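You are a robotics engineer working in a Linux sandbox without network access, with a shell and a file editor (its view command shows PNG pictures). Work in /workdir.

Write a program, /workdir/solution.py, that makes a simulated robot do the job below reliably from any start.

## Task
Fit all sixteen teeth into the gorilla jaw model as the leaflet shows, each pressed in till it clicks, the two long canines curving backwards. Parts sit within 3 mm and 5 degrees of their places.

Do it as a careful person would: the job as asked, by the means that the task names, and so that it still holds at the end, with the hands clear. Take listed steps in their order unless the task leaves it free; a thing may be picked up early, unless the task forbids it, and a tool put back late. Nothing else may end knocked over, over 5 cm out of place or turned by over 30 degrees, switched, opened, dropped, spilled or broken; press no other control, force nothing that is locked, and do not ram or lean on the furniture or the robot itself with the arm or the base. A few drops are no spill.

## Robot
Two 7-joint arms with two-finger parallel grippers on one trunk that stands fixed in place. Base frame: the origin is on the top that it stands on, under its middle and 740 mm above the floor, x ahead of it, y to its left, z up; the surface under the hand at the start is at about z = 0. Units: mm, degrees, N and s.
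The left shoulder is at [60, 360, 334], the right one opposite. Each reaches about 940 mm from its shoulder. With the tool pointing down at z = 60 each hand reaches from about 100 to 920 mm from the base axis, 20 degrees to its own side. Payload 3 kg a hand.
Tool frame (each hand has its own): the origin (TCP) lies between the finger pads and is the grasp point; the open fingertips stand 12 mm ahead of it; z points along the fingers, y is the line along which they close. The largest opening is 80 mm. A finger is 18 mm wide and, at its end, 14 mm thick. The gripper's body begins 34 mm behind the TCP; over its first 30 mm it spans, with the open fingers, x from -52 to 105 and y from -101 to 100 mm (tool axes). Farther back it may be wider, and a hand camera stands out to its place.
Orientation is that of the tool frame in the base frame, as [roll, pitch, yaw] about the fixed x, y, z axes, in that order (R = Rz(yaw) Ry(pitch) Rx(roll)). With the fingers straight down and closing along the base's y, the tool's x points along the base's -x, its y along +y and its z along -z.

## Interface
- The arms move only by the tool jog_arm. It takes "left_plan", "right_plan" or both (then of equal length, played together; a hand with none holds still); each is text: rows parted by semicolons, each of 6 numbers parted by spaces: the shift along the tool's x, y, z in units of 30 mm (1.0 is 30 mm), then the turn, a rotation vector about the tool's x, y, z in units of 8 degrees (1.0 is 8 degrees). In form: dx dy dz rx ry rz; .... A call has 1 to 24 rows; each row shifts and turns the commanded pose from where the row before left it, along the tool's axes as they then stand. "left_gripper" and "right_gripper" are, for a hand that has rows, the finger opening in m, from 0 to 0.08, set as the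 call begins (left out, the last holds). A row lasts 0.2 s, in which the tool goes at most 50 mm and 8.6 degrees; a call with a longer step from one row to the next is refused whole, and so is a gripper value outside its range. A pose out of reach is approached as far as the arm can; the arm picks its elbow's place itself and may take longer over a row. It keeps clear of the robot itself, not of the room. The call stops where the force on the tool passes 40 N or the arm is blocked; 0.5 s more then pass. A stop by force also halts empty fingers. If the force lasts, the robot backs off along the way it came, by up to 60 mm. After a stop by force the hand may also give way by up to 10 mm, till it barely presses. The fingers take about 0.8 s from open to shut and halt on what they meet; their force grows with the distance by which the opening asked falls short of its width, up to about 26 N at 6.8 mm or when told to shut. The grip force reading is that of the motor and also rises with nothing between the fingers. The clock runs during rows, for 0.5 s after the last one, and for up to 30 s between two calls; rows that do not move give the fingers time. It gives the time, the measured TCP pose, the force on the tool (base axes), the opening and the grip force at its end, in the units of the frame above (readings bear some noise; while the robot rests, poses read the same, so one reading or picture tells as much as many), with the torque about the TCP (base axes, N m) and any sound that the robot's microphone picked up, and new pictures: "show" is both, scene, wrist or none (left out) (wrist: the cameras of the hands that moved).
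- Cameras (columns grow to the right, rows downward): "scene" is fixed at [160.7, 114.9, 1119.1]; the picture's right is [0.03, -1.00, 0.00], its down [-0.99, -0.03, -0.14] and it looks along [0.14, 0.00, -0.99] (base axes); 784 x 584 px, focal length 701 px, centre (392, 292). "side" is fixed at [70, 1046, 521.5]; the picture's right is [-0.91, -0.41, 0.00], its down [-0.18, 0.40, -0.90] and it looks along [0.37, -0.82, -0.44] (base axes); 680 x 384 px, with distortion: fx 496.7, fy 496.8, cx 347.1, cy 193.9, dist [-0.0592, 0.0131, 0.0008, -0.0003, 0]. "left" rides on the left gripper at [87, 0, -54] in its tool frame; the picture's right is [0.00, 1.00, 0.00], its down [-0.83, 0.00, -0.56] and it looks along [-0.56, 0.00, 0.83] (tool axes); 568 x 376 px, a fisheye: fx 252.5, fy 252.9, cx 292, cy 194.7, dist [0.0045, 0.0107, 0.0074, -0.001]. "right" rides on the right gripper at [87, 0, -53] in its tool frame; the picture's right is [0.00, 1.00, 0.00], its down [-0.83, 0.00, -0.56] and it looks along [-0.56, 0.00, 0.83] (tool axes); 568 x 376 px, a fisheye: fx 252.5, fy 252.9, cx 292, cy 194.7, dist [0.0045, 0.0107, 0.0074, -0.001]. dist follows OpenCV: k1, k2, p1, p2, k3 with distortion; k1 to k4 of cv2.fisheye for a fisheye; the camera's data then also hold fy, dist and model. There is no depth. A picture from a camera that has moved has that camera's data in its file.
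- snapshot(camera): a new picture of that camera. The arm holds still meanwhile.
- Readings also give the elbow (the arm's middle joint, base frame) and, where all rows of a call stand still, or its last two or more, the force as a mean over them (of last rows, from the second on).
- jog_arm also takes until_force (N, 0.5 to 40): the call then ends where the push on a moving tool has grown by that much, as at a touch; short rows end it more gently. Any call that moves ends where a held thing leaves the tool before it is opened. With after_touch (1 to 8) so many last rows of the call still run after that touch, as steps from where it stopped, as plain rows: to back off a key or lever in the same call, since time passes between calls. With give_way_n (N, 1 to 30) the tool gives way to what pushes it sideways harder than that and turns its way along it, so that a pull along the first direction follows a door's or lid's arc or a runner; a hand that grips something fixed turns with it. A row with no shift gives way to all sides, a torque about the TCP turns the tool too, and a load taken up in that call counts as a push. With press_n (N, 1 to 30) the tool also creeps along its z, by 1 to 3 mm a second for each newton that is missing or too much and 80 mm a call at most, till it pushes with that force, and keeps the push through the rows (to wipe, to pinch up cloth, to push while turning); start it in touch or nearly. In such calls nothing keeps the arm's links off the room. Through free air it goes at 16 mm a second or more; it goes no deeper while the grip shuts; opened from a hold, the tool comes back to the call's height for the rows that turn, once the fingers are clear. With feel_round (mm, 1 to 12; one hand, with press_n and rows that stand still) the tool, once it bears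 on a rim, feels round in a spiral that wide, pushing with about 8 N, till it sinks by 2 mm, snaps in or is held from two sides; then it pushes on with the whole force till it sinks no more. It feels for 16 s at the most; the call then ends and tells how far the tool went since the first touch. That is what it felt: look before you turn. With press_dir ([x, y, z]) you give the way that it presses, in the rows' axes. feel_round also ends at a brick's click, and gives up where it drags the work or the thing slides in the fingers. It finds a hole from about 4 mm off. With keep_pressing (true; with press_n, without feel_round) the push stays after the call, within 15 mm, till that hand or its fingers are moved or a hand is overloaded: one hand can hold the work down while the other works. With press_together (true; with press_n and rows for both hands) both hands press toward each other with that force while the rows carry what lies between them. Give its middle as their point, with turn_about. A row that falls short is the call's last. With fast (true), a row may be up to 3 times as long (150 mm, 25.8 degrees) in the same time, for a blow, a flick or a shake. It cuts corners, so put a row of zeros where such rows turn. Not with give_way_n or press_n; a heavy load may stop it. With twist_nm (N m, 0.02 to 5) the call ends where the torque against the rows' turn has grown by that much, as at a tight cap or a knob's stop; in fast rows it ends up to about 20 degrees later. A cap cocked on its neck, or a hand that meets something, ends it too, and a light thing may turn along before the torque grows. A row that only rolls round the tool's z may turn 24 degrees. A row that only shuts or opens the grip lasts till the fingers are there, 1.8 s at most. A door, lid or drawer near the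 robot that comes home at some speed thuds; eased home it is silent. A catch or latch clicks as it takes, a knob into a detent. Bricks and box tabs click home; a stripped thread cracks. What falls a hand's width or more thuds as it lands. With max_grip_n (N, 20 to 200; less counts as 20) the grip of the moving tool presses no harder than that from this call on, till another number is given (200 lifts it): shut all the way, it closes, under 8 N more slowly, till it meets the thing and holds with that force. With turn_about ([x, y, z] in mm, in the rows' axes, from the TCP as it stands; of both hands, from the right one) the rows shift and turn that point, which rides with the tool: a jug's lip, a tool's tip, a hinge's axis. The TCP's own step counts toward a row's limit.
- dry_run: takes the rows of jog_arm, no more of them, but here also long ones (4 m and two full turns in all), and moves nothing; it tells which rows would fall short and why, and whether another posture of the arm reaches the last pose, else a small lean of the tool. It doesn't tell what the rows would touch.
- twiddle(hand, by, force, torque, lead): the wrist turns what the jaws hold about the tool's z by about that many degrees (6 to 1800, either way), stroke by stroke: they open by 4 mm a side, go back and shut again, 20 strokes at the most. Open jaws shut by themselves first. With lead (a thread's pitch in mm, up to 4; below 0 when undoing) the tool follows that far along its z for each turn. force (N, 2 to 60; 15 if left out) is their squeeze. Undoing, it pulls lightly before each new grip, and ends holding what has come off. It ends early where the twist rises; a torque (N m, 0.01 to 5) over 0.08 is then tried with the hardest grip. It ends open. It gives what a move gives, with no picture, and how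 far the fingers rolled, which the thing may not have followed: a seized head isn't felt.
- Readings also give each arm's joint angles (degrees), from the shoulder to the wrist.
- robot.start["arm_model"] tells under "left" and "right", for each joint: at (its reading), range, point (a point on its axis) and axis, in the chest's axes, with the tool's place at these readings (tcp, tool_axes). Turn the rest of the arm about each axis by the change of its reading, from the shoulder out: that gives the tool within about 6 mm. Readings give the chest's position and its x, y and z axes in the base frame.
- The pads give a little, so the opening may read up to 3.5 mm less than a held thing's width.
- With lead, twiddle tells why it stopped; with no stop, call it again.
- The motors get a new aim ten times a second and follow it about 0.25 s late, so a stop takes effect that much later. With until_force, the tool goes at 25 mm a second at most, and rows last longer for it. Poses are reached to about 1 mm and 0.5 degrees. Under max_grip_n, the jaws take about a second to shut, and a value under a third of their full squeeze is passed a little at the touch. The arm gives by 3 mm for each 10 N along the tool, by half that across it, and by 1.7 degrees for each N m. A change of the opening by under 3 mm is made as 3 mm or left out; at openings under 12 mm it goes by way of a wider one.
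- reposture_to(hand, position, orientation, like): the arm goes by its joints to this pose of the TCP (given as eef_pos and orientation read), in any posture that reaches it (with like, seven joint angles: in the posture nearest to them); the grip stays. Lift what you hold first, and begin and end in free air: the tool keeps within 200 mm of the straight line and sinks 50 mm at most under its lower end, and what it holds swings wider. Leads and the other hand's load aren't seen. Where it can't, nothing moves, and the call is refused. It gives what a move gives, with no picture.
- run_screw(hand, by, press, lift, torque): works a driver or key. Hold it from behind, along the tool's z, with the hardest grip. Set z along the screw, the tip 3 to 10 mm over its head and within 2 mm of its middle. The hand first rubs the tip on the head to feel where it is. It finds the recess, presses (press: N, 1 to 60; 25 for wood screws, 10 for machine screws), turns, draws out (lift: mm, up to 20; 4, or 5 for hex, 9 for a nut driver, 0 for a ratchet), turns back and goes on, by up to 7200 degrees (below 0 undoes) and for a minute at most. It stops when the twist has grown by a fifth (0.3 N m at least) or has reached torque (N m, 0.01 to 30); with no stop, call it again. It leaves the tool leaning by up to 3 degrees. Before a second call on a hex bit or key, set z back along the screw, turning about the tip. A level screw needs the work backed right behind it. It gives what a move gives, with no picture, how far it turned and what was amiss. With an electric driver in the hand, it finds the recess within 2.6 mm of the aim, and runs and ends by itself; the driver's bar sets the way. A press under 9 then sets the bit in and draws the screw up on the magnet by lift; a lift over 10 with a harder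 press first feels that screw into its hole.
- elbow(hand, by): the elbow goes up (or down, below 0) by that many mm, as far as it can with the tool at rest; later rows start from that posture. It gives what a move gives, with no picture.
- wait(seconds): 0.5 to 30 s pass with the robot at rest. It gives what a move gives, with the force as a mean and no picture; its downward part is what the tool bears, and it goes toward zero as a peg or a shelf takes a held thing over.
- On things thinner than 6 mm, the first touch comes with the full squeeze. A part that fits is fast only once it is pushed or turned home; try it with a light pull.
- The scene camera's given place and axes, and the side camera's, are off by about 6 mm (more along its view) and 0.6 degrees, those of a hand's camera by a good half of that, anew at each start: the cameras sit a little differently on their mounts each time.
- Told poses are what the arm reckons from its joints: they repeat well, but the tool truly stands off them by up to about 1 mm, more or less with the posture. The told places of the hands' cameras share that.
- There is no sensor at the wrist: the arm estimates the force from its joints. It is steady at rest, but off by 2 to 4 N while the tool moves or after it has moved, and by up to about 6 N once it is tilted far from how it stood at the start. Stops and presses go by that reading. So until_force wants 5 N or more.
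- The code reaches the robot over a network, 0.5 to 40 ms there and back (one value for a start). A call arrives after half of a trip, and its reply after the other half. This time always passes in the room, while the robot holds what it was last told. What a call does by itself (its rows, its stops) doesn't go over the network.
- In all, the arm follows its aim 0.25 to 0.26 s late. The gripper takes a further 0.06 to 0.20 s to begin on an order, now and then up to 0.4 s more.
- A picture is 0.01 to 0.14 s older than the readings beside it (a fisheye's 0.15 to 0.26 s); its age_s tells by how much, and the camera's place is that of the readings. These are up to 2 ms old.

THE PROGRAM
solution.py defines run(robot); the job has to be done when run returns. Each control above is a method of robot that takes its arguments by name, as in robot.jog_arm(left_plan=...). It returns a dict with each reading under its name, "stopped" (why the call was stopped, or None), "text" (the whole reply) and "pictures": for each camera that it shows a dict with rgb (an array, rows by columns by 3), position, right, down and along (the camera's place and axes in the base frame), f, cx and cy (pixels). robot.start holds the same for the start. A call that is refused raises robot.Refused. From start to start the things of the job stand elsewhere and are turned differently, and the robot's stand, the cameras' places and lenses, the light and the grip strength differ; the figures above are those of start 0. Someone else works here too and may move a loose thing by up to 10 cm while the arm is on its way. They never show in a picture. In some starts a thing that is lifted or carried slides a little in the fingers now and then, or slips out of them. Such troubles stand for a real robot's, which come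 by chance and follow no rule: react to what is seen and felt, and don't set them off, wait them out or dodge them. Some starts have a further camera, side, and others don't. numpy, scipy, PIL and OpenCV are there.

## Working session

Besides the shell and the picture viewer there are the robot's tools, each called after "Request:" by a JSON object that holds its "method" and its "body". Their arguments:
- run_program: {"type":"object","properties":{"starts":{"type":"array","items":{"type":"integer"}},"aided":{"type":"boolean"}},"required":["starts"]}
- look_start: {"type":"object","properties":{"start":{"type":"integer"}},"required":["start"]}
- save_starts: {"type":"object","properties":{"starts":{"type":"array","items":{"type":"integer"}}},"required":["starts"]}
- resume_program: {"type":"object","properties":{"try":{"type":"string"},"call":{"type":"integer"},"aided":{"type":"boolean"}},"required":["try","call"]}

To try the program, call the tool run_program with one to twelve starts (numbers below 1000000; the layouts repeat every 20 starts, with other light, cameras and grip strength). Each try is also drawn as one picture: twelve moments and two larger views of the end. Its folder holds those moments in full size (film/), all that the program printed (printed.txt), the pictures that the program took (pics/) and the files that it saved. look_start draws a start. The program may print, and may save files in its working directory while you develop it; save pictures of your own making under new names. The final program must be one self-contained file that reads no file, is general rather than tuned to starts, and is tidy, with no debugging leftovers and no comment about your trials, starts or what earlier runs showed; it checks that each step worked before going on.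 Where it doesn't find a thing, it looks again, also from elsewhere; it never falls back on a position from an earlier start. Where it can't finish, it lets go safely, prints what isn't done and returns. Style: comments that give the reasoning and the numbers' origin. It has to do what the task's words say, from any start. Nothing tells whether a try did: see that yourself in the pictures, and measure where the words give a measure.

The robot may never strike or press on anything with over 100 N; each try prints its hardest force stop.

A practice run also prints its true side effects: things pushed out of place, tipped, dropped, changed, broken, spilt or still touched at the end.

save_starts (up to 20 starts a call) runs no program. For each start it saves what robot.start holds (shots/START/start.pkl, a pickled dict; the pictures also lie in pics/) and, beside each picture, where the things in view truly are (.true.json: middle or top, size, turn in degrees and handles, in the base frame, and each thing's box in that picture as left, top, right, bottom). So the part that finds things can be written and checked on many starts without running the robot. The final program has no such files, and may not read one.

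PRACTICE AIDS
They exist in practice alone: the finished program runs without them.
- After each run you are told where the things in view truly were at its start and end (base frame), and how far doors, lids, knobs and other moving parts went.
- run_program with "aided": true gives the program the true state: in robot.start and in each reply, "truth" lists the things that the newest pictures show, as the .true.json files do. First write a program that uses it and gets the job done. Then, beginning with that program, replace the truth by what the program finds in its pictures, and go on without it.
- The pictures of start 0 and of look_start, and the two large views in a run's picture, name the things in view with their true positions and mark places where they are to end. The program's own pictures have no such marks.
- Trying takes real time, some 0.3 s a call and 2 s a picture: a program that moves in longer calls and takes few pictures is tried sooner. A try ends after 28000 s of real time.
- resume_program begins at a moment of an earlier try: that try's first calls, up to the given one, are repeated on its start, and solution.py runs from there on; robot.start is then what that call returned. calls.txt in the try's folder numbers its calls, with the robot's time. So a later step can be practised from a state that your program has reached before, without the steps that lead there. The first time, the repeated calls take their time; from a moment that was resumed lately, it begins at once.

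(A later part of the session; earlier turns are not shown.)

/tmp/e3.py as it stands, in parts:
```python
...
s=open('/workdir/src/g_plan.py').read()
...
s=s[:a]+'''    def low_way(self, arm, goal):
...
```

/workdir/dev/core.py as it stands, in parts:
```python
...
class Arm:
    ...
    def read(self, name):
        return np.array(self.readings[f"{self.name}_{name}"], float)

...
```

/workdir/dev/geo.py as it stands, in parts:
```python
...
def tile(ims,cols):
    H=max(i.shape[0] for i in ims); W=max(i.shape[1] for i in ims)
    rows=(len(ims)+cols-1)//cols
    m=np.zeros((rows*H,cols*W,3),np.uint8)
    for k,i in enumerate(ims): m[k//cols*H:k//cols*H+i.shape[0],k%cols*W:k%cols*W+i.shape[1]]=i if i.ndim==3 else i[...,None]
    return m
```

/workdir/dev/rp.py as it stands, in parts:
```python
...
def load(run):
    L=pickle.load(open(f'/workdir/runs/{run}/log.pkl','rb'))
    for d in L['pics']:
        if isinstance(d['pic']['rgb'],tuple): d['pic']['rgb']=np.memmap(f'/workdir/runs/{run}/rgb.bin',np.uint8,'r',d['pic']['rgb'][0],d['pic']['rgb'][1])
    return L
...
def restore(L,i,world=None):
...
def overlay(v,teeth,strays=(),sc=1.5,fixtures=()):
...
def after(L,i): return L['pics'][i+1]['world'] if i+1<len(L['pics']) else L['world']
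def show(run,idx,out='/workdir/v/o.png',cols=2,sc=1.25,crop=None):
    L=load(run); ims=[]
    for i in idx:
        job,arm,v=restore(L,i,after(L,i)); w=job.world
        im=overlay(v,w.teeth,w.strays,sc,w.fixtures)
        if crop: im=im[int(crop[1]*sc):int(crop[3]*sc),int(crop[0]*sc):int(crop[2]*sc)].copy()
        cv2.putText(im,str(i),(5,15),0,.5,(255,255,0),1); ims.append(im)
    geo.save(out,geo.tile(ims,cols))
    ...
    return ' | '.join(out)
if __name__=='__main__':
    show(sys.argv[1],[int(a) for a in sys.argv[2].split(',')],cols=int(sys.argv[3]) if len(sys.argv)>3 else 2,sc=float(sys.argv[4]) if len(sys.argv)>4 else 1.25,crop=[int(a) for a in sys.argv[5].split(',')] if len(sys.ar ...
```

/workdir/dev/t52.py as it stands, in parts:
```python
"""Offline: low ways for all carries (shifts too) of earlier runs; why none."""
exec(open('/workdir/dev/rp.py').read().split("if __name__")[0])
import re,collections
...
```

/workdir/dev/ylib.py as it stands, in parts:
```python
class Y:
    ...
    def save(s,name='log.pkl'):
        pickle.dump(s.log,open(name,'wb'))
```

Request:
{"method": "run_program", "body": {"starts": [207,219,220,228,229,231,232,233]}}

```text
start 207: the program ran to its end; ended at 1707 s after 1119 calls; force stops 0; side effects: none; picture: runs/044_start207/film.png
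truly, at the start (base frame, mm): gorilla jaw model middle [310.0, 11.0, 47.0], turned 88.0 degrees; molar tooth middle [250.0, 265.0, 11.0], turned 159.0 degrees; incisor tooth middle [512.0, 159.0, 9.0], turned 153.0 degrees; canine tooth middle [459.0, 453.0, 11.0], turned 113.0 degrees; premolar tooth middle [418.0, 141.0, 10.0], turned -101.0 degrees; molar tooth middle [277.0, 387.0, 12.0], turned 46.0 degrees; incisor tooth middle [450.0, 317.0, 7.0], turned 59.0 degrees; molar tooth middle [475.0, 309.0, 12.0], turned 127.0 degrees; premolar tooth middle [271.0, 189.0, 10.0], turned 146.0 degrees; molar tooth middle [380.0, -352.0, 11.0], turned 159.0 degrees; premolar tooth middle [435.0, -222.0, 10.0], turned -151.0 degrees; incisor tooth middle [447.0, -364.0, 7.0], turned -99.0 degrees; molar tooth middle [266.0, -363.0, 11.0], turned -33.0 degrees; premolar tooth middle [471.0, -272.0, 10.0], turned 160.0 degrees; canine tooth middle [325.0, -407.0, 11.0], turned 123.0 degrees; molar tooth middle [261.0, -222.0, 11.0], turned -176.0 degrees
truly, at the end (base frame, mm): gorilla jaw model middle [309.0, 11.0, 47.0], turned 88.0 degrees; molar tooth middle [286.0, -38.0, 52.0], turned -93.0 degrees; incisor tooth middle [407.0, 34.0, 55.0], turned -92.0 degrees; canine tooth middle [391.0, -41.0, 63.0], turned 87.0 degrees; premolar tooth middle [343.0, -40.0, 53.0], turned -92.0 degrees; molar tooth middle [290.0, 62.0, 52.0], turned -93.0 degrees; incisor tooth middle [405.0, -19.0, 55.0], turned -91.0 degrees; molar tooth middle [260.0, 63.0, 52.0], turned -92.0 degrees; premolar tooth middle [347.0, 60.0, 53.0], turned -93.0 degrees; molar tooth middle [317.0, -39.0, 52.0], turned -92.0 degrees; premolar tooth middle [370.0, 59.0, 53.0], turned -94.0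 degrees; incisor tooth middle [409.0, 16.0, 55.0], turned 87.0 degrees; molar tooth middle [321.0, 61.0, 52.0], turned -92.0 degrees; premolar tooth middle [366.0, -41.0, 53.0], turned -94.0 degrees; canine tooth middle [395.0, 57.0, 63.0], turned 87.0 degrees; molar tooth middle [256.0, -37.0, 52.0], turned -93.0 degrees
Beginning anew: the tooth slipped out.
Beginning anew: the tooth slipped out.
All sixteen teeth have clicked home.
calls 1119 pics 100 fitted 16 cpu 223 MB 347

start 219: the program ran to its end; ended at 1901 s after 1168 calls; force stops 0; side effects: none; picture: runs/044_start219/film.png
truly, at the start (base frame, mm): gorilla jaw model middle [297.0, -22.0, 47.0], turned -83.0 degrees; molar tooth middle [389.0, 417.0, 11.0], turned -161.0 degrees; incisor tooth middle [358.0, 91.0, 9.0], turned 114.0 degrees; canine tooth middle [266.0, 241.0, 11.0], turned 84.0 degrees; premolar tooth middle [499.0, -76.0, 10.0], turned -97.0 degrees; molar tooth middle [295.0, 156.0, 12.0], turned 91.0 degrees; incisor tooth middle [469.0, 392.0, 9.0], turned -41.0 degrees; molar tooth middle [471.0, 159.0, 13.0], turned -113.0 degrees; premolar tooth middle [406.0, 372.0, 10.0], turned -8.0 degrees; molar tooth middle [275.0, -298.0, 11.0], turned 78.0 degrees; premolar tooth middle [280.0, -201.0, 10.0], turned -17.0 degrees; incisor tooth middle [462.0, -414.0, 7.0], turned 164.0 degrees; molar tooth middle [511.0, -30.0, 11.0], turned 87.0 degrees; premolar tooth middle [391.0, -404.0, 10.0], turned -33.0 degrees; canine tooth middle [467.0, -286.0, 11.0], turned -97.0 degrees; molar tooth middle [490.0, -162.0, 11.0], turned 108.0 degrees
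truly, at the end (base frame, mm): gorilla jaw model middle [297.0, -21.0, 47.0], turned -83.0 degrees; molar tooth middle [324.0, -68.0, 52.0], turned 97.0 degrees; incisor tooth middle [204.0, -60.0, 55.0], turned -83.0 degrees; canine tooth middle [207.0, 17.0, 63.0], turned -85.0 degrees; premolar tooth middle [233.0, 21.0, 53.0], turned 100.0 degrees; molar tooth middle [312.0, 31.0, 52.0], turned 96.0 degrees; incisor tooth middle [200.0, -43.0, 55.0], turned -82.0 degrees; molar tooth middle [281.0, 27.0, 52.0], turned 96.0 degrees; premolar tooth middle [268.0, -76.0, 53.0], turned -84.0 degrees; molar tooth middle [294.0, -72.0, 52.0], turned 97.0 degrees; premolar tooth middle [246.0, -78.0, 53.0], turned -82.0 degrees; incisor tooth middle [197.0, -7.0, 55.0], turned 98.0 degrees; molar tooth middle [355.0, -64.0, 52.0], turned 98.0 degrees; premolar tooth middle [255.0, 24.0, 53.0], turned 98.0 degrees; canine tooth middle [220.0, -81.0, 63.0], turned -83.0 degrees; molar tooth middle [342.0, 35.0, 52.0], turned -83.0 degrees
Beginning anew: from close by, there is no room to take the molar.
Beginning anew: the incisor isn't where it was.
Beginning anew: the tooth slipped out.
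All sixteen teeth have clicked home.
calls 1168 pics 104 fitted 16 cpu 280 MB 344

start 220: the program ran to its end; ended at 1842 s after 1160 calls; force stops 0; side effects: none; picture: runs/044_start220/film.png
truly, at the start (base frame, mm): gorilla jaw model middle [262.0, 138.0, 47.0], turned 99.0 degrees; molar tooth middle [322.0, 343.0, 11.0], turned 59.0 degrees; incisor tooth middle [472.0, 367.0, 7.0], turned 156.0 degrees; canine tooth middle [468.0, 590.0, 11.0], turned 41.0 degrees; premolar tooth middle [475.0, 393.0, 10.0], turned 3.0 degrees; molar tooth middle [302.0, 430.0, 12.0], turned 6.0 degrees; incisor tooth middle [530.0, 376.0, 9.0], turned 90.0 degrees; molar tooth middle [339.0, 498.0, 12.0], turned -173.0 degrees; premolar tooth middle [511.0, 265.0, 10.0], turned 136.0 degrees; molar tooth middle [335.0, -188.0, 11.0], turned -134.0 degrees; premolar tooth middle [277.0, -150.0, 10.0], turned 123.0 degrees; incisor tooth middle [319.0, -27.0, 7.0], turned 150.0 degrees; molar tooth middle [524.0, -125.0, 11.0], turned -16.0 degrees; premolar tooth middle [515.0, -202.0, 10.0], turned -57.0 degrees; canine tooth middle [455.0, 91.0, 11.0], turned 175.0 degrees; molar tooth middle [533.0, 44.0, 11.0], turned 162.0 degrees
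truly, at the end (base frame, mm): gorilla jaw model middle [262.0, 139.0, 47.0], turned 99.0 degrees; molar tooth middle [219.0, 81.0, 52.0], turned 99.0 degrees; incisor tooth middle [354.0, 180.0, 55.0], turned -80.0 degrees; canine tooth middle [353.0, 103.0, 63.0], turned 99.0 degrees; premolar tooth middle [312.0, 197.0, 53.0], turned -82.0 degrees; molar tooth middle [249.0, 86.0, 52.0], turned 99.0 degrees; incisor tooth middle [359.0, 163.0, 55.0], turned -80.0 degrees; molar tooth middle [234.0, 185.0, 52.0], turned 98.0 degrees; premolar tooth middle [306.0, 95.0, 53.0], turned -83.0 degrees; molar tooth middle [279.0, 91.0, 52.0], turned 99.0 degrees; premolar tooth middle [290.0, 194.0, 53.0], turned -83.0 degrees; incisor tooth middle [362.0, 145.0, 55.0], turned 100.0 degrees; molar tooth middle [264.0, 189.0, 52.0], turned 100.0 degrees; premolar tooth middle [328.0, 98.0, 53.0], turned -81.0 degrees; canine tooth middle [338.0, 200.0, 63.0], turned 97.0 degrees; molar tooth middle [203.0, 180.0, 52.0], turned 98.0 degrees
Beginning anew: from close by, there is no room to take the molar.
Beginning anew: from close by, there is no room to take the incisor.
Beginning anew: the premolar didn't come along.
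All sixteen teeth have clicked home.
calls 1160 pics 101 fitted 16 cpu 244 MB 346

start 228: the program ran to its end; ended at 2195 s after 1302 calls; force stops 0; side effects: none; picture: runs/044_start228/film.png
truly, at the start (base frame, mm): gorilla jaw model middle [373.0, 140.0, 47.0], turned -90.0 degrees; molar tooth middle [328.0, 551.0, 11.0], turned -46.0 degrees; incisor tooth middle [277.0, 429.0, 9.0], turned -115.0 degrees; canine tooth middle [295.0, 288.0, 11.0], turned 151.0 degrees; premolar tooth middle [239.0, 288.0, 10.0], turned 104.0 degrees; molar tooth middle [432.0, 512.0, 12.0], turned -152.0 degrees; incisor tooth middle [512.0, 293.0, 9.0], turned 174.0 degrees; molar tooth middle [294.0, 481.0, 11.0], turned 57.0 degrees; premolar tooth middle [434.0, 349.0, 10.0], turned 125.0 degrees; molar tooth middle [357.0, 12.0, 11.0], turned 130.0 degrees; premolar tooth middle [270.0, -166.0, 10.0], turned 173.0 degrees; incisor tooth middle [473.0, -180.0, 7.0], turned 59.0 degrees; molar tooth middle [475.0, -130.0, 11.0], turned 17.0 degrees; premolar tooth middle [282.0, -10.0, 10.0], turned 96.0 degrees; canine tooth middle [384.0, -87.0, 39.0], turned 6.0 degrees; molar tooth middle [377.0, -248.0, 11.0], turned 114.0 degrees
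truly, at the end (base frame, mm): gorilla jaw model middle [373.0, 140.0, 47.0], turned -90.0 degrees; molar tooth middle [395.0, 90.0, 52.0], turned 89.0 degrees; incisor tooth middle [274.0, 132.0, 55.0], turned -91.0 degrees; canine tooth middle [289.0, 190.0, 63.0], turned -89.0 degrees; premolar tooth middle [315.0, 191.0, 53.0], turned 90.0 degrees; molar tooth middle [364.0, 90.0, 52.0], turned 90.0 degrees; incisor tooth middle [276.0, 167.0, 55.0], turned -91.0 degrees; molar tooth middle [364.0, 190.0, 52.0], turned -91.0 degrees; premolar tooth middle [338.0, 90.0, 53.0], turned -90.0 degrees; molar tooth middle [395.0, 190.0, 52.0], turned -90.0 degrees; premolar tooth middle [338.0, 190.0, 53.0], turned -91.0 degrees; incisor tooth middle [274.0, 149.0, 55.0], turned 89.0 degrees; molar tooth middle [425.0, 190.0, 52.0], turned 90.0 degrees; premolar tooth middle [315.0, 91.0, 53.0], turned -90.0 degrees; canine tooth middle [289.0, 92.0, 63.0], turned -91.0 degrees; molar tooth middle [425.0, 90.0, 52.0], turned 88.0 degrees
Beginning anew: the tooth slipped out.
Beginning anew: from close by, there is no room to take the incisor.
Beginning anew: from close by, there is no room to take the incisor.
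Beginning anew: the tooth slipped out.
All sixteen teeth have clicked home.
calls 1302 pics 108 fitted 16 cpu 483 MB 346

start 229: the program ran to its end; ended at 1672 s after 1077 calls; force stops 0; side effects: none; picture: runs/044_start229/film.png
truly, at the start (base frame, mm): gorilla jaw model middle [426.0, 28.0, 47.0], turned -91.0 degrees; molar tooth middle [490.0, 236.0, 11.0], turned 139.0 degrees; incisor tooth middle [473.0, 146.0, 7.0], turned -160.0 degrees; canine tooth middle [519.0, 314.0, 11.0], turned -92.0 degrees; premolar tooth middle [329.0, 305.0, 10.0], turned 24.0 degrees; molar tooth middle [524.0, 411.0, 12.0], turned 120.0 degrees; incisor tooth middle [296.0, 458.0, 9.0], turned -74.0 degrees; molar tooth middle [493.0, 166.0, 12.0], turned -172.0 degrees; premolar tooth middle [447.0, 460.0, 10.0], turned -39.0 degrees; molar tooth middle [430.0, -379.0, 11.0], turned 175.0 degrees; premolar tooth middle [295.0, -251.0, 10.0], turned -88.0 degrees; incisor tooth middle [508.0, -329.0, 7.0], turned 113.0 degrees; molar tooth middle [463.0, -299.0, 11.0], turned -156.0 degrees; premolar tooth middle [305.0, -322.0, 10.0], turned 124.0 degrees; canine tooth middle [334.0, -367.0, 11.0], turned 41.0 degrees; molar tooth middle [361.0, -103.0, 11.0], turned 168.0 degrees
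truly, at the end (base frame, mm): gorilla jaw model middle [427.0, 28.0, 47.0], turned -91.0 degrees; molar tooth middle [417.0, -22.0, 52.0], turned 89.0 degrees; incisor tooth middle [330.0, 56.0, 55.0], turned -91.0 degrees; canine tooth middle [344.0, 78.0, 63.0], turned -91.0 degrees; premolar tooth middle [369.0, 79.0, 53.0], turned -90.0 degrees; molar tooth middle [479.0, 77.0, 52.0], turned 89.0 degrees; incisor tooth middle [328.0, 20.0, 55.0], turned -92.0 degrees; molar tooth middle [449.0, 78.0, 52.0], turned -91.0 degrees; premolar tooth middle [392.0, 78.0, 53.0], turned -92.0 degrees; molar tooth middle [478.0, -23.0, 52.0], turned 89.0 degrees; premolar tooth middle [391.0, -22.0, 53.0], turned -92.0 degrees; incisor tooth middle [330.0, 3.0, 55.0], turned 90.0 degrees; molar tooth middle [448.0, -22.0, 52.0], turned 88.0 degrees; premolar tooth middle [368.0, -21.0, 53.0], turned -92.0 degrees; canine tooth middle [342.0, -20.0, 63.0], turned -94.0 degrees; molar tooth middle [418.0, 78.0, 52.0], turned -91.0 degrees
Trying again: the jaw or a rack isn't where it seemed to be.
Beginning anew: from close by, there is no room to take the incisor.
Beginning anew: from close by, there is no room to take the incisor.
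All sixteen teeth have clicked home.
calls 1077 pics 104 fitted 16 cpu 214 MB 343

start 231: the program ran to its end; ended at 1883 s after 1180 calls; force stops 0; side effects: none; picture: runs/044_start231/film.png
truly, at the start (base frame, mm): gorilla jaw model middle [443.0, 62.0, 47.0], turned -87.0 degrees; molar tooth middle [292.0, 330.0, 11.0], turned -93.0 degrees; incisor tooth middle [340.0, 458.0, 9.0], turned 92.0 degrees; canine tooth middle [525.0, 333.0, 11.0], turned -112.0 degrees; premolar tooth middle [355.0, 219.0, 10.0], turned 68.0 degrees; molar tooth middle [538.0, 385.0, 12.0], turned -51.0 degrees; incisor tooth middle [380.0, 215.0, 9.0], turned 18.0 degrees; molar tooth middle [392.0, 471.0, 12.0], turned -64.0 degrees; premolar tooth middle [492.0, 249.0, 10.0], turned 121.0 degrees; molar tooth middle [385.0, -333.0, 11.0], turned -177.0 degrees; premolar tooth middle [534.0, -259.0, 10.0], turned 95.0 degrees; incisor tooth middle [497.0, -126.0, 7.0], turned 146.0 degrees; molar tooth middle [354.0, -141.0, 11.0], turned 39.0 degrees; premolar tooth middle [498.0, -179.0, 10.0], turned -90.0 degrees; canine tooth middle [533.0, -149.0, 11.0], turned -116.0 degrees; molar tooth middle [312.0, -299.0, 11.0], turned -100.0 degrees
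truly, at the end (base frame, mm): gorilla jaw model middle [444.0, 62.0, 47.0], turned -87.0 degrees; molar tooth middle [462.0, 113.0, 52.0], turned 93.0 degrees; incisor tooth middle [345.0, 47.0, 55.0], turned -87.0 degrees; canine tooth middle [357.0, 106.0, 63.0], turned -88.0 degrees; premolar tooth middle [405.0, 110.0, 53.0], turned 93.0 degrees; molar tooth middle [468.0, 13.0, 52.0], turned 93.0 degrees; incisor tooth middle [345.0, 83.0, 55.0], turned -86.0 degrees; molar tooth middle [432.0, 111.0, 52.0], turned 93.0 degrees; premolar tooth middle [383.0, 108.0, 53.0], turned 94.0 degrees; molar tooth middle [498.0, 15.0, 52.0], turned 92.0 degrees; premolar tooth middle [411.0, 10.0, 53.0], turned -88.0 degrees; incisor tooth middle [344.0, 65.0, 55.0], turned 93.0 degrees; molar tooth middle [437.0, 11.0, 52.0], turned 93.0 degrees; premolar tooth middle [388.0, 9.0, 53.0], turned -89.0 degrees; canine tooth middle [363.0, 8.0, 63.0], turned -89.0 degrees; molar tooth middle [493.0, 115.0, 52.0], turned 94.0 degrees
Beginning anew: the tooth slipped out.
Beginning anew: the tooth slipped out.
All sixteen teeth have clicked home.
calls 1180 pics 103 fitted 16 cpu 277 MB 343

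start 232: the program ran to its end; ended at 2076 s after 1295 calls; force stops 0; side effects: none; picture: runs/044_start232/film.png
truly, at the start (base frame, mm): gorilla jaw model middle [263.0, 69.0, 47.0], turned -91.0 degrees; molar tooth middle [457.0, 341.0, 11.0], turned 143.0 degrees; incisor tooth middle [438.0, 428.0, 9.0], turned -54.0 degrees; canine tooth middle [386.0, 211.0, 11.0], turned -6.0 degrees; premolar tooth middle [445.0, 480.0, 10.0], turned 38.0 degrees; molar tooth middle [252.0, 355.0, 12.0], turned 13.0 degrees; incisor tooth middle [269.0, 447.0, 9.0], turned 86.0 degrees; molar tooth middle [258.0, 315.0, 12.0], turned -152.0 degrees; premolar tooth middle [430.0, 220.0, 10.0], turned -21.0 degrees; molar tooth middle [251.0, -101.0, 11.0], turned -129.0 degrees; premolar tooth middle [316.0, -307.0, 10.0], turned -26.0 degrees; incisor tooth middle [472.0, -130.0, 7.0], turned -115.0 degrees; molar tooth middle [473.0, -182.0, 11.0], turned 111.0 degrees; premolar tooth middle [371.0, -265.0, 10.0], turned 45.0 degrees; canine tooth middle [399.0, -365.0, 11.0], turned -80.0 degrees; molar tooth middle [448.0, -58.0, 11.0], turned 86.0 degrees
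truly, at the end (base frame, mm): gorilla jaw model middle [263.0, 69.0, 47.0], turned -91.0 degrees; molar tooth middle [314.0, 19.0, 52.0], turned 89.0 degrees; incisor tooth middle [166.0, 44.0, 55.0], turned 90.0 degrees; canine tooth middle [179.0, 21.0, 63.0], turned -92.0 degrees; premolar tooth middle [228.0, 120.0, 53.0], turned -91.0 degrees; molar tooth middle [253.0, 19.0, 52.0], turned -91.0 degrees; incisor tooth middle [166.0, 97.0, 55.0], turned -89.0 degrees; molar tooth middle [255.0, 119.0, 52.0], turned 89.0 degrees; premolar tooth middle [206.0, 120.0, 53.0], turned -91.0 degrees; molar tooth middle [285.0, 119.0, 52.0], turned -90.0 degrees; premolar tooth middle [227.0, 20.0, 53.0], turned -91.0 degrees; incisor tooth middle [164.0, 79.0, 55.0], turned 90.0 degrees; molar tooth middle [316.0, 119.0, 52.0], turned -91.0 degrees; premolar tooth middle [204.0, 20.0, 53.0], turned -91.0 degrees; canine tooth middle [180.0, 119.0, 63.0], turned -91.0 degrees; molar tooth middle [284.0, 19.0, 52.0], turned 89.0 degrees
Beginning anew: from close by, there is no room to take the molar.
Beginning anew: from close by, there is no room to take the incisor.
Beginning anew: the incisor can't be brought anywhere as it is held.
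All sixteen teeth have clicked home.
calls 1295 pics 108 fitted 16 cpu 295 MB 347

start 233: the program ran to its end; ended at 1916 s after 1221 calls; force stops 0; side effects: none; picture: runs/044_start233/film.png
truly, at the start (base frame, mm): gorilla jaw model middle [386.0, -10.0, 47.0], turned -90.0 degrees; molar tooth middle [260.0, 323.0, 11.0], turned -140.0 degrees; incisor tooth middle [466.0, 100.0, 7.0], turned 59.0 degrees; canine tooth middle [351.0, 374.0, 11.0], turned 5.0 degrees; premolar tooth middle [237.0, 152.0, 10.0], turned 23.0 degrees; molar tooth middle [342.0, 105.0, 12.0], turned -147.0 degrees; incisor tooth middle [218.0, 246.0, 9.0], turned -64.0 degrees; molar tooth middle [440.0, 336.0, 12.0], turned -121.0 degrees; premolar tooth middle [484.0, 175.0, 10.0], turned 23.0 degrees; molar tooth middle [320.0, -132.0, 11.0], turned 64.0 degrees; premolar tooth middle [473.0, -399.0, 10.0], turned -43.0 degrees; incisor tooth middle [427.0, -144.0, 7.0], turned 21.0 degrees; molar tooth middle [247.0, -328.0, 11.0], turned 11.0 degrees; premolar tooth middle [430.0, -256.0, 10.0], turned 162.0 degrees; canine tooth middle [327.0, -452.0, 11.0], turned -171.0 degrees; molar tooth middle [281.0, -228.0, 11.0], turned 3.0 degrees
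truly, at the end (base frame, mm): gorilla jaw model middle [386.0, -10.0, 47.0], turned -90.0 degrees; molar tooth middle [438.0, 40.0, 52.0], turned -91.0 degrees; incisor tooth middle [287.0, -19.0, 55.0], turned 90.0 degrees; canine tooth middle [302.0, -59.0, 63.0], turned -91.0 degrees; premolar tooth middle [350.0, 40.0, 53.0], turned -90.0 degrees; molar tooth middle [376.0, -60.0, 52.0], turned 90.0 degrees; incisor tooth middle [287.0, -1.0, 55.0], turned -91.0 degrees; molar tooth middle [407.0, -60.0, 52.0], turned 88.0 degrees; premolar tooth middle [350.0, -60.0, 53.0], turned -93.0 degrees; molar tooth middle [437.0, -60.0, 52.0], turned 90.0 degrees; premolar tooth middle [328.0, 40.0, 53.0], turned -90.0 degrees; incisor tooth middle [289.0, -36.0, 55.0], turned 89.0 degrees; molar tooth middle [377.0, 40.0, 52.0], turned 90.0 degrees; premolar tooth middle [327.0, -60.0, 53.0], turned -91.0 degrees; canine tooth middle [302.0, 39.0, 63.0], turned -92.0 degrees; molar tooth middle [407.0, 40.0, 52.0], turned -90.0 degrees
Beginning anew: from close by, there is no room to take the premolar.
Beginning anew: the tooth slipped out.
Beginning anew: from close by, there is no room to take the incisor.
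All sixteen teeth have clicked home.
calls 1221 pics 105 fitted 16 cpu 301 MB 347
```

```bash
cd /workdir; for d in runs/044_start*; do echo -n "${d#runs/} "; grep '^== fit' $d/log.txt | awk '{printf substr($3,1,1)}'; echo " low $(grep -c 'low way \[[0-9]' $d/log.txt) none $(grep -c 'low way \[\]' $d/log.txt) balks $(grep -c "didn't get to" $d/log.txt)"; done; python dev/t47.py 44 10 2>/dev/null; head -24 runs/044_start229/log.txt | cut -c1-200
```

```text
044_start207 mmmmmmppppiiiicc low 41 none 1 balks 0
044_start219 mmmmmmppppiiiicc low 44 none 0 balks 0
044_start220 mmmmmmppppiiiicc low 39 none 0 balks 0
044_start228 mmmmmmppppiiiiicc low 43 none 3 balks 0
044_start229 mmmmmmppppiiiicc low 37 none 2 balks 0
044_start231 mmmmmmpppppiiiicc low 44 none 2 balks 0
044_start232 mmmmmmppppiiiiicc low 46 none 2 balks 0
044_start233 mmmmmmppppiiiicc low 42 none 2 balks 0
j 3 unfound 0 pct 50/75/90/100 [74. 80. 84. 87.]
r 5 unfound 0 pct 50/75/90/100 [100. 110. 125. 135.]
molar 1 [87. 87. 87. 87.]
premolar 3 [ 38.  69.  88. 100.]
incisor 3 [110. 123. 130. 135.]
canine 1 [74. 74. 74. 74.]
r d=135 z=75 incisor 044_start219 shift jjjjjrrrr [368. 126.   7.] [455. 135.  75.] [497.   7.   9.] carried 87
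r d=110 z=86 incisor 044_start233 stand_up jjjjjr [499. 270.   8.] [484. 254.  86.] [586. 294.   7.] carried 22
r d=100 z=88 premolar 044_start207 shift jjjjjr [ 473. -268.   10.] [ 472. -197.   88.] [490. -98.   9.] carried 71
j d=87 z=145 molar 044_start231 shift jjjjjj [294. 336.  13.] [346. 319. 145.] [262. 294.  11.] carried 54
j d=74 z=86 canine 044_start207 stand_up jjjjj [459. 449.  12.] [458. 452.  86.] [496. 388.  13.] carried 3
r d=57 z=109 incisor 044_start228 fit jjjjjrrrrr [ 337. -141.   34.] [301.  45. 109.] [254.  12.   7.] carried 189
r d=38 z=100 premolar 044_start231 fit jjjjjrrrrr [431. 322.  34.] [428. 189. 100.] [396. 170.   9.] carried 133
j d=9 z=90 premolar 044_start228 stand_up jjjjj [ 590. -181.   11.] [ 588. -182.   90.] [ 596. -178.    9.] carried 3
z 0 100 5 [100. 125. 135.]
z 100 160 3 [57. 81. 87.]
z 160 220 0 
z 220 600 0 
   [5] pic 0 scene
   [9] pic 1 left
   [12] pic 2 left
   [15] pic 3 left
   [18] pic 4 left
   [21] pic 5 left
   [24] pic 6 left
   [27] pic 7 left
   [30] pic 8 left
!! SETBACK survey the jaw or a rack isn't where it seemed to be
PRINT Trying again: the jaw or a rack isn't where it seemed to be.
   [35] pic 9 scene
   [39] pic 10 left
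   [42] pic 11 left
   [45] pic 12 left
   [48] pic 13 left
   [51] pic 14 left
   [54] pic 15 left
   [57] pic 16 left
   [60] pic 17 left
   [65] pic 18 right
   [68] pic 19 right
   [71] pic 20 right
   [74] pic 21 right
```

```bash
cd /workdir; grep -l "SETBACK survey" runs/0[34]*/log.txt; cat > /tmp/q.py <<'E'
exec(open('/workdir/dev/rp.py').read().split("if __name__")[0])
L=load('044_start229'); P=L['pics']
for i in (1,4,5,8,9,10,13,14,17,18):
    w=P[i]['world']
    if w: print(i,'jaw',w['jaw'][1],'%.1f'%w['jaw'][0],'rack',w['racks'][0][1],'%.1f'%w['racks'][0][0],len(w['racks'][0][2]),''.join(h[0][0] for h in w['racks'][0][2]),'mount',P[i]['mount']['left'])
ims=[]
for i,j in ((1,9),(4,9),(6,9),(13,18)):
    job,arm,v=restore(L,i,P[j]['world']); 
    d=P[i]; d['mount']=P[j]['mount']; job,arm,v=restore(L,i,P[j]['world'])
    im=overlay(v,[],[],1.1,job.world.fixtures); cv2.putText(im,str(i),(5,15),0,.5,(255,255,0),1); ims.append(im)
geo.save('/workdir/v/o.png',geo.tile(ims,2))
E
python /tmp/q.py; grep -n "def adjust" -A48 src/d_fix.py
```

```text
runs/044_start229/log.txt
1 jaw [432  24   0] 270.0 rack [412 294   0] 84.0 0  mount [0. 0. 0. 0. 0. 0.]
4 jaw [469.2  25.4   0. ] 268.5 rack [449.2 295.4   0. ] 84.0 0  mount [-2.8 -2.8  7.2 -0.6  0.5  0.5]
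5 jaw [469.2  25.4   0. ] 268.5 rack [408.7 302.2   1.8] 83.0 8 impcimpm mount [-2.8 -2.8  7.2 -0.6  0.5  0.5]
8 jaw [469.2  25.4   0. ] 268.5 rack [408.7 302.2   1.8] 83.0 8 impcimpm mount [-2.8 -2.8  7.2 -0.6  0.5  0.5]
9 jaw [470.2  26.6  -0. ] 269.0 rack [407.8 300.4   0.1] 83.9 8 impcimpm mount [-0.9 -1.9 12.3 -0.4 -0.  -0.2]
10 jaw [432  24   0] 270.0 rack [412 294   0] 84.0 0  mount [-0.9 -1.9 12.3 -0.4 -0.  -0.2]
13 jaw [426.1  27.4   0.1] 269.2 rack [406.1 297.4   0. ] 84.0 0  mount [-1.8 -1.1 13.1 -0.1  0.1 -0.3]
14 jaw [426.1  27.4   0.1] 269.2 rack [406.7 300.    0.5] 84.0 8 impcimpm mount [-1.8 -1.1 13.1 -0.1  0.1 -0.3]
17 jaw [426.1  27.4   0.1] 269.2 rack [406.7 300.    0.5] 84.0 8 impcimpm mount [-1.8 -1.1 13.1 -0.1  0.1 -0.3]
18 jaw [426.   27.5   0.3] 269.2 rack [407.5 299.9  -0.2] 84.0 8 impcimpm mount [-1.5 -0.8 12.8 -0.1 -0.  -0.3]
119:def adjust(views, fixtures, solids, mount=None, loose=20., reaches=(6, 4, 3, 2, 2)):
120-    """Move fixtures till their rims lie on the pictures' edges; given a mount, refine that too.
121-
122-    fixtures pairs each with its empty holes; loose is how far they may be off. Returns
123-    the mount and, for each fixture, how many rim points were looked at and how many met.
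124-    """
125-    first = np.array([[*f.p, f.yaw] for f, _ in fixtures]).ravel()
126-    count, calibrate = len(first), mount is not None
127-    # Unknowns: x, y, z and yaw of each fixture, the mount, and for each view the arm's
128-    # error of about half a mm. The mount's spread is the stated one; a fixture's height is
129-    # known, but the arm's idea of it is not.
130-    spread = np.r_[np.tile([loose, loose, .3 if calibrate else .7, loose / 3], len(fixtures)),
131-                   np.array([4, 4, 4, .5, .5, .5]) if calibrate else np.full(6, 1e-3),
132-                   np.tile([.5, .5, .5, .06, .06, .06] if calibrate else np.full(6, 1e-3), len(views))]
133-    state = np.zeros(len(spread))
134-    state[2:count:4] = first[2::4]
135-    state[count:count + 6] = mount if calibrate else 0
136-    for reach in reaches:
137-        H, g, met = np.diag(spread ** -2.), -state / spread ** 2, np.zeros((len(fixtures), 2))
138-        for (j, view), (i, (fixture, holes)) in itertools.product(enumerate(views), enumerate(fixtures)):
139-            own = slice(count + 6 * j + 6, count + 6 * j + 12)
140-            if calibrate:
141-                view.remount(state[count:count + 6] + state[own])
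142-            points, normals, off, found = fixture_edges(view, fixture, holes, reach, solids())
143-            slopes, J = view.slopes(points, normals), np.zeros((len(points), len(state)))
144-            J[:, 4 * i:4 * i + 4] = np.c_[slopes, np.radians(np.cross(points - fixture.p, slopes)[:, 2])]
145-            J[:, count:count + 6] = J[:, own] = -np.c_[slopes @ view.R,
146-                                                       np.radians(np.cross(points - view.p, slopes)) @ view.R]
147-            weight = found * edge_weight(off, reach) / 3  # the three points of a side err alike
148-            H += J.T @ (J * weight[:, None])
149-            g += J.T @ (weight * off)
150-            met[i] += len(off), (found & (abs(off) < 1)).sum()
151-        change = np.linalg.solve(H, g)
152-        state += change
153-        for (fixture, _), step in zip(fixtures, change[:count].reshape(-1, 4)):
154-            fixture.p, fixture.yaw = fixture.p + step[:3], fixture.yaw + step[3]
155-    return state[count:count + 6], met
156-
157-
```

View /workdir/v/o.png

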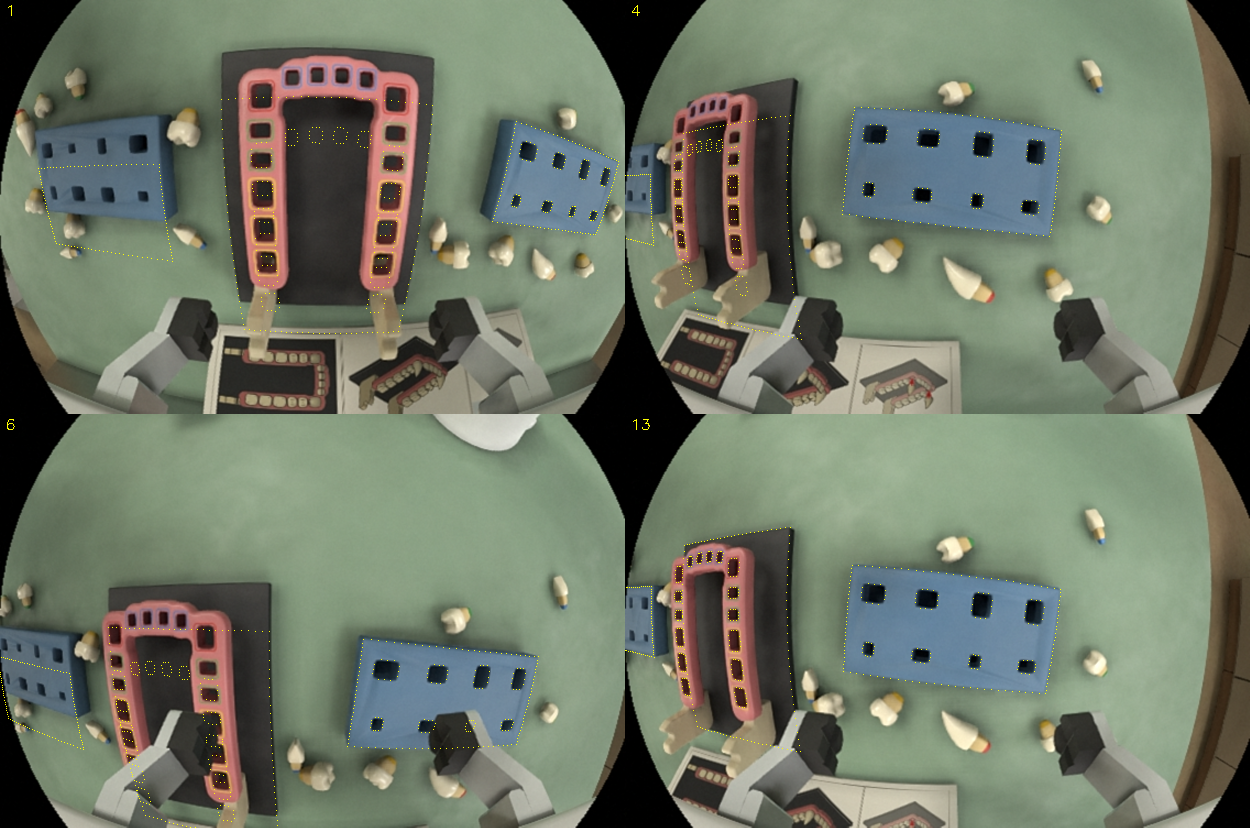

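```bash
cd /workdir; sed -n 14,100p src/d_fix.py; grep -n "shows\b" src/c_view.py | head; grep -n "def materials" -A32 src/c_view.py
```

```text
def stencils(sort):
    """What to expect from above: rows of height, materials, and weights for points round the origin."""
    def solid(blocks, rim):
        return lambda xy: (2 * np.any([inside(xy, *b) for b in blocks], 0)
                           - 1. * np.any([inside(xy, *b, rim) for b in blocks], 0))

    def apart(xy, places):
        return abs(xy[..., None, :] - places).max(-1).min(-1)

    if sort is Rack:
        top = solid(Rack.BLOCKS, 15)
        return [(Rack.TOP, ["rack"], lambda xy: top(xy) - 4 * (apart(xy, Rack.PLACES) < 6))]
    if sort is Jaw:
        gums, plate = solid(Jaw.BLOCKS[1:4], 12), solid(Jaw.BLOCKS[:1], 15)
        sockets = np.array([(hole.x, hole.y) for hole in Jaw.SOCKETS])
        return [(Jaw.TOP, ["gum", "ivory"], lambda xy: gums(xy) * (apart(xy, sockets) > 10)),
                (Jaw.PLATE, ["dark"], lambda xy: .5 * plate(xy) * ~inside(xy, (-70, -115), (70, 130)))]
    return [(0, ["grey", "ivory", "dark", "root", "gum"],
             lambda xy: 2 * inside(xy, (0, -212), (80, 212)) - 1. * inside(xy, (-40, -260), (80, 260)))]


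def search(view, sort, centre, reach, yaws, cell):
    """Slide a fixture's stencils over the picture: the yaw and the place that match best."""
    size = int((length(sort.HALF) + (60 if sort is Leaflet else 15)) / cell)
    near = np.dstack(np.meshgrid(*[np.arange(-size, size + 1) * cell] * 2))
    far = np.dstack(np.meshgrid(*[np.arange(-size - int(r / cell), size + int(r / cell) + 1) * cell + c
                                  for r, c in zip(reach, centre)]))
    layers = []
    for height, names, weights in stencils(sort):
        points = np.dstack([far, np.full(far.shape[:2], height)])
        shown = sample(sum(view.shows[name] for name in names), view.project(points))
        layers.append((np.float32((2 * shown - 1) * view.frames(points)), np.float32(weights(near))))
    best = (-np.inf,)
    for yaw in yaws:
        spin = cv2.getRotationMatrix2D((size, size), -float(yaw), 1)
        score = sum(cv2.matchTemplate(image, cv2.warpAffine(stencil, spin, stencil.shape), cv2.TM_CCORR)
                    for image, stencil in layers)
        row, column = np.unravel_index(score.argmax(), score.shape)
        best = max(best, (score.max(), yaw, *far[row + size, column + size]))
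    return best[1], np.array([best[2], best[3], 0])


def border(x, y, half, z, count, share):
    """Points on the straight middles of a rectangle's sides, and their outward normals."""
    normals = np.repeat([[1., 0, 0], [-1, 0, 0], [0, 1, 0], [0, -1, 0]], count, 0)
    along = np.tile(np.linspace(-share, share, count), 4)[:, None] * abs(normals[:, [1, 0, 2]])
    return (normals + along) * np.r_[half, 0] + (x, y, z), normals


def hole_border(fixture, hole):
    half = SHAPES[hole.kind].socket + fixture.PLAY
    return border(hole.x, hole.y, half[::-1] if hole.yaw else half, fixture.TOP, 3, .5)


def scan_border(view, fixture, points, normals, mix, reach, solids, far_only=False):
    """The visible ones of these border points, their normals in the picture, and the steps across them.

    mix is the blend of red, green and blue that rises outwards there.
    """
    placed, outward = fixture.place(points), normals @ rz(fixture.yaw).T
    uv = view.project(placed)
    across = unit(view.project(placed + .1 * np.cross(UP, outward)) - uv)[:, ::-1] * (1, -1)
    scale = ((view.project(placed + .1 * outward) - uv) * across).sum(1) / .1
    seen = view.frames(placed) & (abs(scale) > .6) & ~blocked(view.p, placed + UP, solids + view.hand)
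    if far_only:  # a near edge borders on its own side wall and hardly shows
        seen &= ((view.p - placed) * outward).sum(1) < 0
    across = (across * np.sign(scale)[:, None])[seen]
    if not seen.any():
        return points[seen], across, np.zeros((0, 8 * reach + 25))
    return points[seen], across, steps_in(view.scan(view.rgb, uv[seen], across, reach) @ np.float32(mix))


def fixture_edges(view, fixture, holes, reach, solids):
    """Points on a fixture's rims, their normals, the way to the picture's edge, and if there is one."""
    rack = isinstance(fixture, Rack)
    found = [scan_border(view, fixture, *border(0, 0, fixture.HALF - .3, fixture.BLOCKS[0, 1, 2], 14, .9),
                         (.5, .5, -1) if rack else (0, 1, 0), reach, solids, far_only=True)]
    if holes:
        rims = map(np.vstack, zip(*[hole_border(fixture, hole) for hole in holes]))
        found.append(scan_border(view, fixture, *rims, (0, .5, .5) if rack else (1, 0, 0), reach, solids))
    points, normals, strength = map(np.concatenate, zip(*found))
    off, strength = peaks(strength, np.ones_like(strength))
    return fixture.place(points), normals, off, strength > 3


def read_holes(view, rack):
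34:        raise Setback("the picture shows next to nothing of the mat")
80:        self.shows = shows = classify(self.rgb, self.mat)
84:        tips = sum(shows[name] for name in TIPS)
85:        base = .7 * (shows["ivory"] + shows["root"] + shows["rack"] + shows["grey"]) - 1
86:        self.evidence = np.dstack([0 * base, 0 * base] + [base + .7 * tips + 1.3 * shows[n] for n in LABELS[2:4]]
87:                                  + [base - 2 * tips + 6 * shows[n] for n in TIPS])
237:            own[these] = view.scan(view.shows[LABELS[label]], uv[these], normals[these], reach)
321:        left = cv2.morphologyEx(np.uint8(view.shows["ivory"] > .5), cv2.MORPH_OPEN, np.ones((3, 3))) > 0
```

```bash
cd /workdir; sed -n 1,70p src/c_view.py; cat > /tmp/q.py <<'E'
exec(open('/workdir/dev/rp.py').read().split("if __name__")[0])
ims=[]
for run,i in (('044_start229',1),('044_start229',10),('042_start215',0),('041_start209',1),('044_start233',1)):
    try: L=load(run)
    except Exception: continue
    job,arm,v=restore(L,i); s=v.shows
    ims.append(np.hstack([v.rgb[:300,130:430],255*np.dstack([s['gum'],s['ivory'],s['dark']])[:300,130:430]]))
geo.save('/workdir/v/o.png',geo.tile(ims,2))
E
python /tmp/q.py
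```

```text
# ---------------------------------------------------------------- pictures

# Colours as log(R/G), log(B/G) and log brightness, each less the mat's own: that
# takes out the light and the camera's cast. Mean and spread of each material.
PALETTE = [
    ("mat", (0, 0, -.1), (.03, .035, .3)),
    ("rack", (-.13, .33, -.25), (.07, .06, .3)),
    ("gum", (.65, .14, 0), (.15, .07, .3)),
    ("dark", (.12, .15, -1.1), (.15, .15, .35)),
    ("grey", (.16, .15, .1), (.03, .025, .35)),
    ("ivory", (.18, .07, .25), (.035, .04, .3)),
    ("ivory", (.14, -.04, -.4), (.04, .04, .35)),  # in shade, lit by the mat
    ("root", (.28, -.16, .05), (.05, .08, .3)),
    ("root", (.23, -.22, -.35), (.05, .06, .3)),
    ("yellow", (.33, -.55, -.1), (.06, .2, .3)),
    ("green", (-.22, -.2, -.4), (.12, .08, .3)),
    ("blue", (-.3, .5, -.5), (.1, .1, .3)),
    ("red", (.8, -.02, -.4), (.2, .08, .3)),
]
TIPS = ("yellow", "green", "blue", "red")
LABELS = ("none", "under", "ivory", "root") + TIPS


def colours(rgb):
    logs = np.log(cv2.GaussianBlur(rgb, (0, 0), .6) + 8)  # the 8 quiets the grain of dark pixels
    return np.dstack([logs[..., 0] - logs[..., 1], logs[..., 2] - logs[..., 1], logs.mean(-1)])


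def mat_colour(rgb):
    """The commonest greenish colour in a picture that looks down on the table."""
    pixels = colours(rgb)[::4, ::4].reshape(-1, 3)
    pixels = pixels[(pixels[:, 0] < -.02) & (pixels[:, 1] < -.02) & (pixels[:, 2] > 3.7)]  # greenish and lit
    if len(pixels) < 100:
        raise Setback("the picture shows next to nothing of the mat")
    mat = np.median(pixels, 0)
    for _ in range(3):
        mat = np.median(pixels[np.argsort(length(pixels[:, :2] - mat[:2]))[:len(pixels) // 2]], 0)
    return mat


def classify(rgb, mat):
    """For each material, how likely each pixel is to show it."""
    pixels, odds = colours(rgb), {}
    for name, mean, spread in PALETTE:
        off = (pixels - np.float32(mat + mean)) / np.float32(spread)
        density = (1 + np.einsum("ijk,ijk->ij", off, off) / 5) ** -4 / np.float32(np.prod(spread))  # long-tailed
        odds[name] = odds.get(name, 0) + density
    total = sum(odds.values())
    return {name: value / total for name, value in odds.items()}


def sample(image, uv):
    uv = uv.astype(np.float32)
    return cv2.remap(image, uv[..., 0], uv[..., 1], cv2.INTER_LINEAR)


def blocked(eye, points, solids):
    """Which points lie behind or inside the solids, each a pose and boxes in its frame."""
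    hit = np.zeros(len(points), bool)
    for R, p, boxes in solids:
        start = (eye - p) @ R
        shares = (boxes[:, :, None] - start) / ((points - eye) @ R + 1e-9)
        enter, leave = shares.min(1).max(-1), shares.max(1).min(-1)
        hit |= ((enter < leave) & (enter < .99) & (leave > 0)).any(0)
    return hit


class View:
    """A picture with its camera. mount is the camera's shift and turn from its told place."""
```

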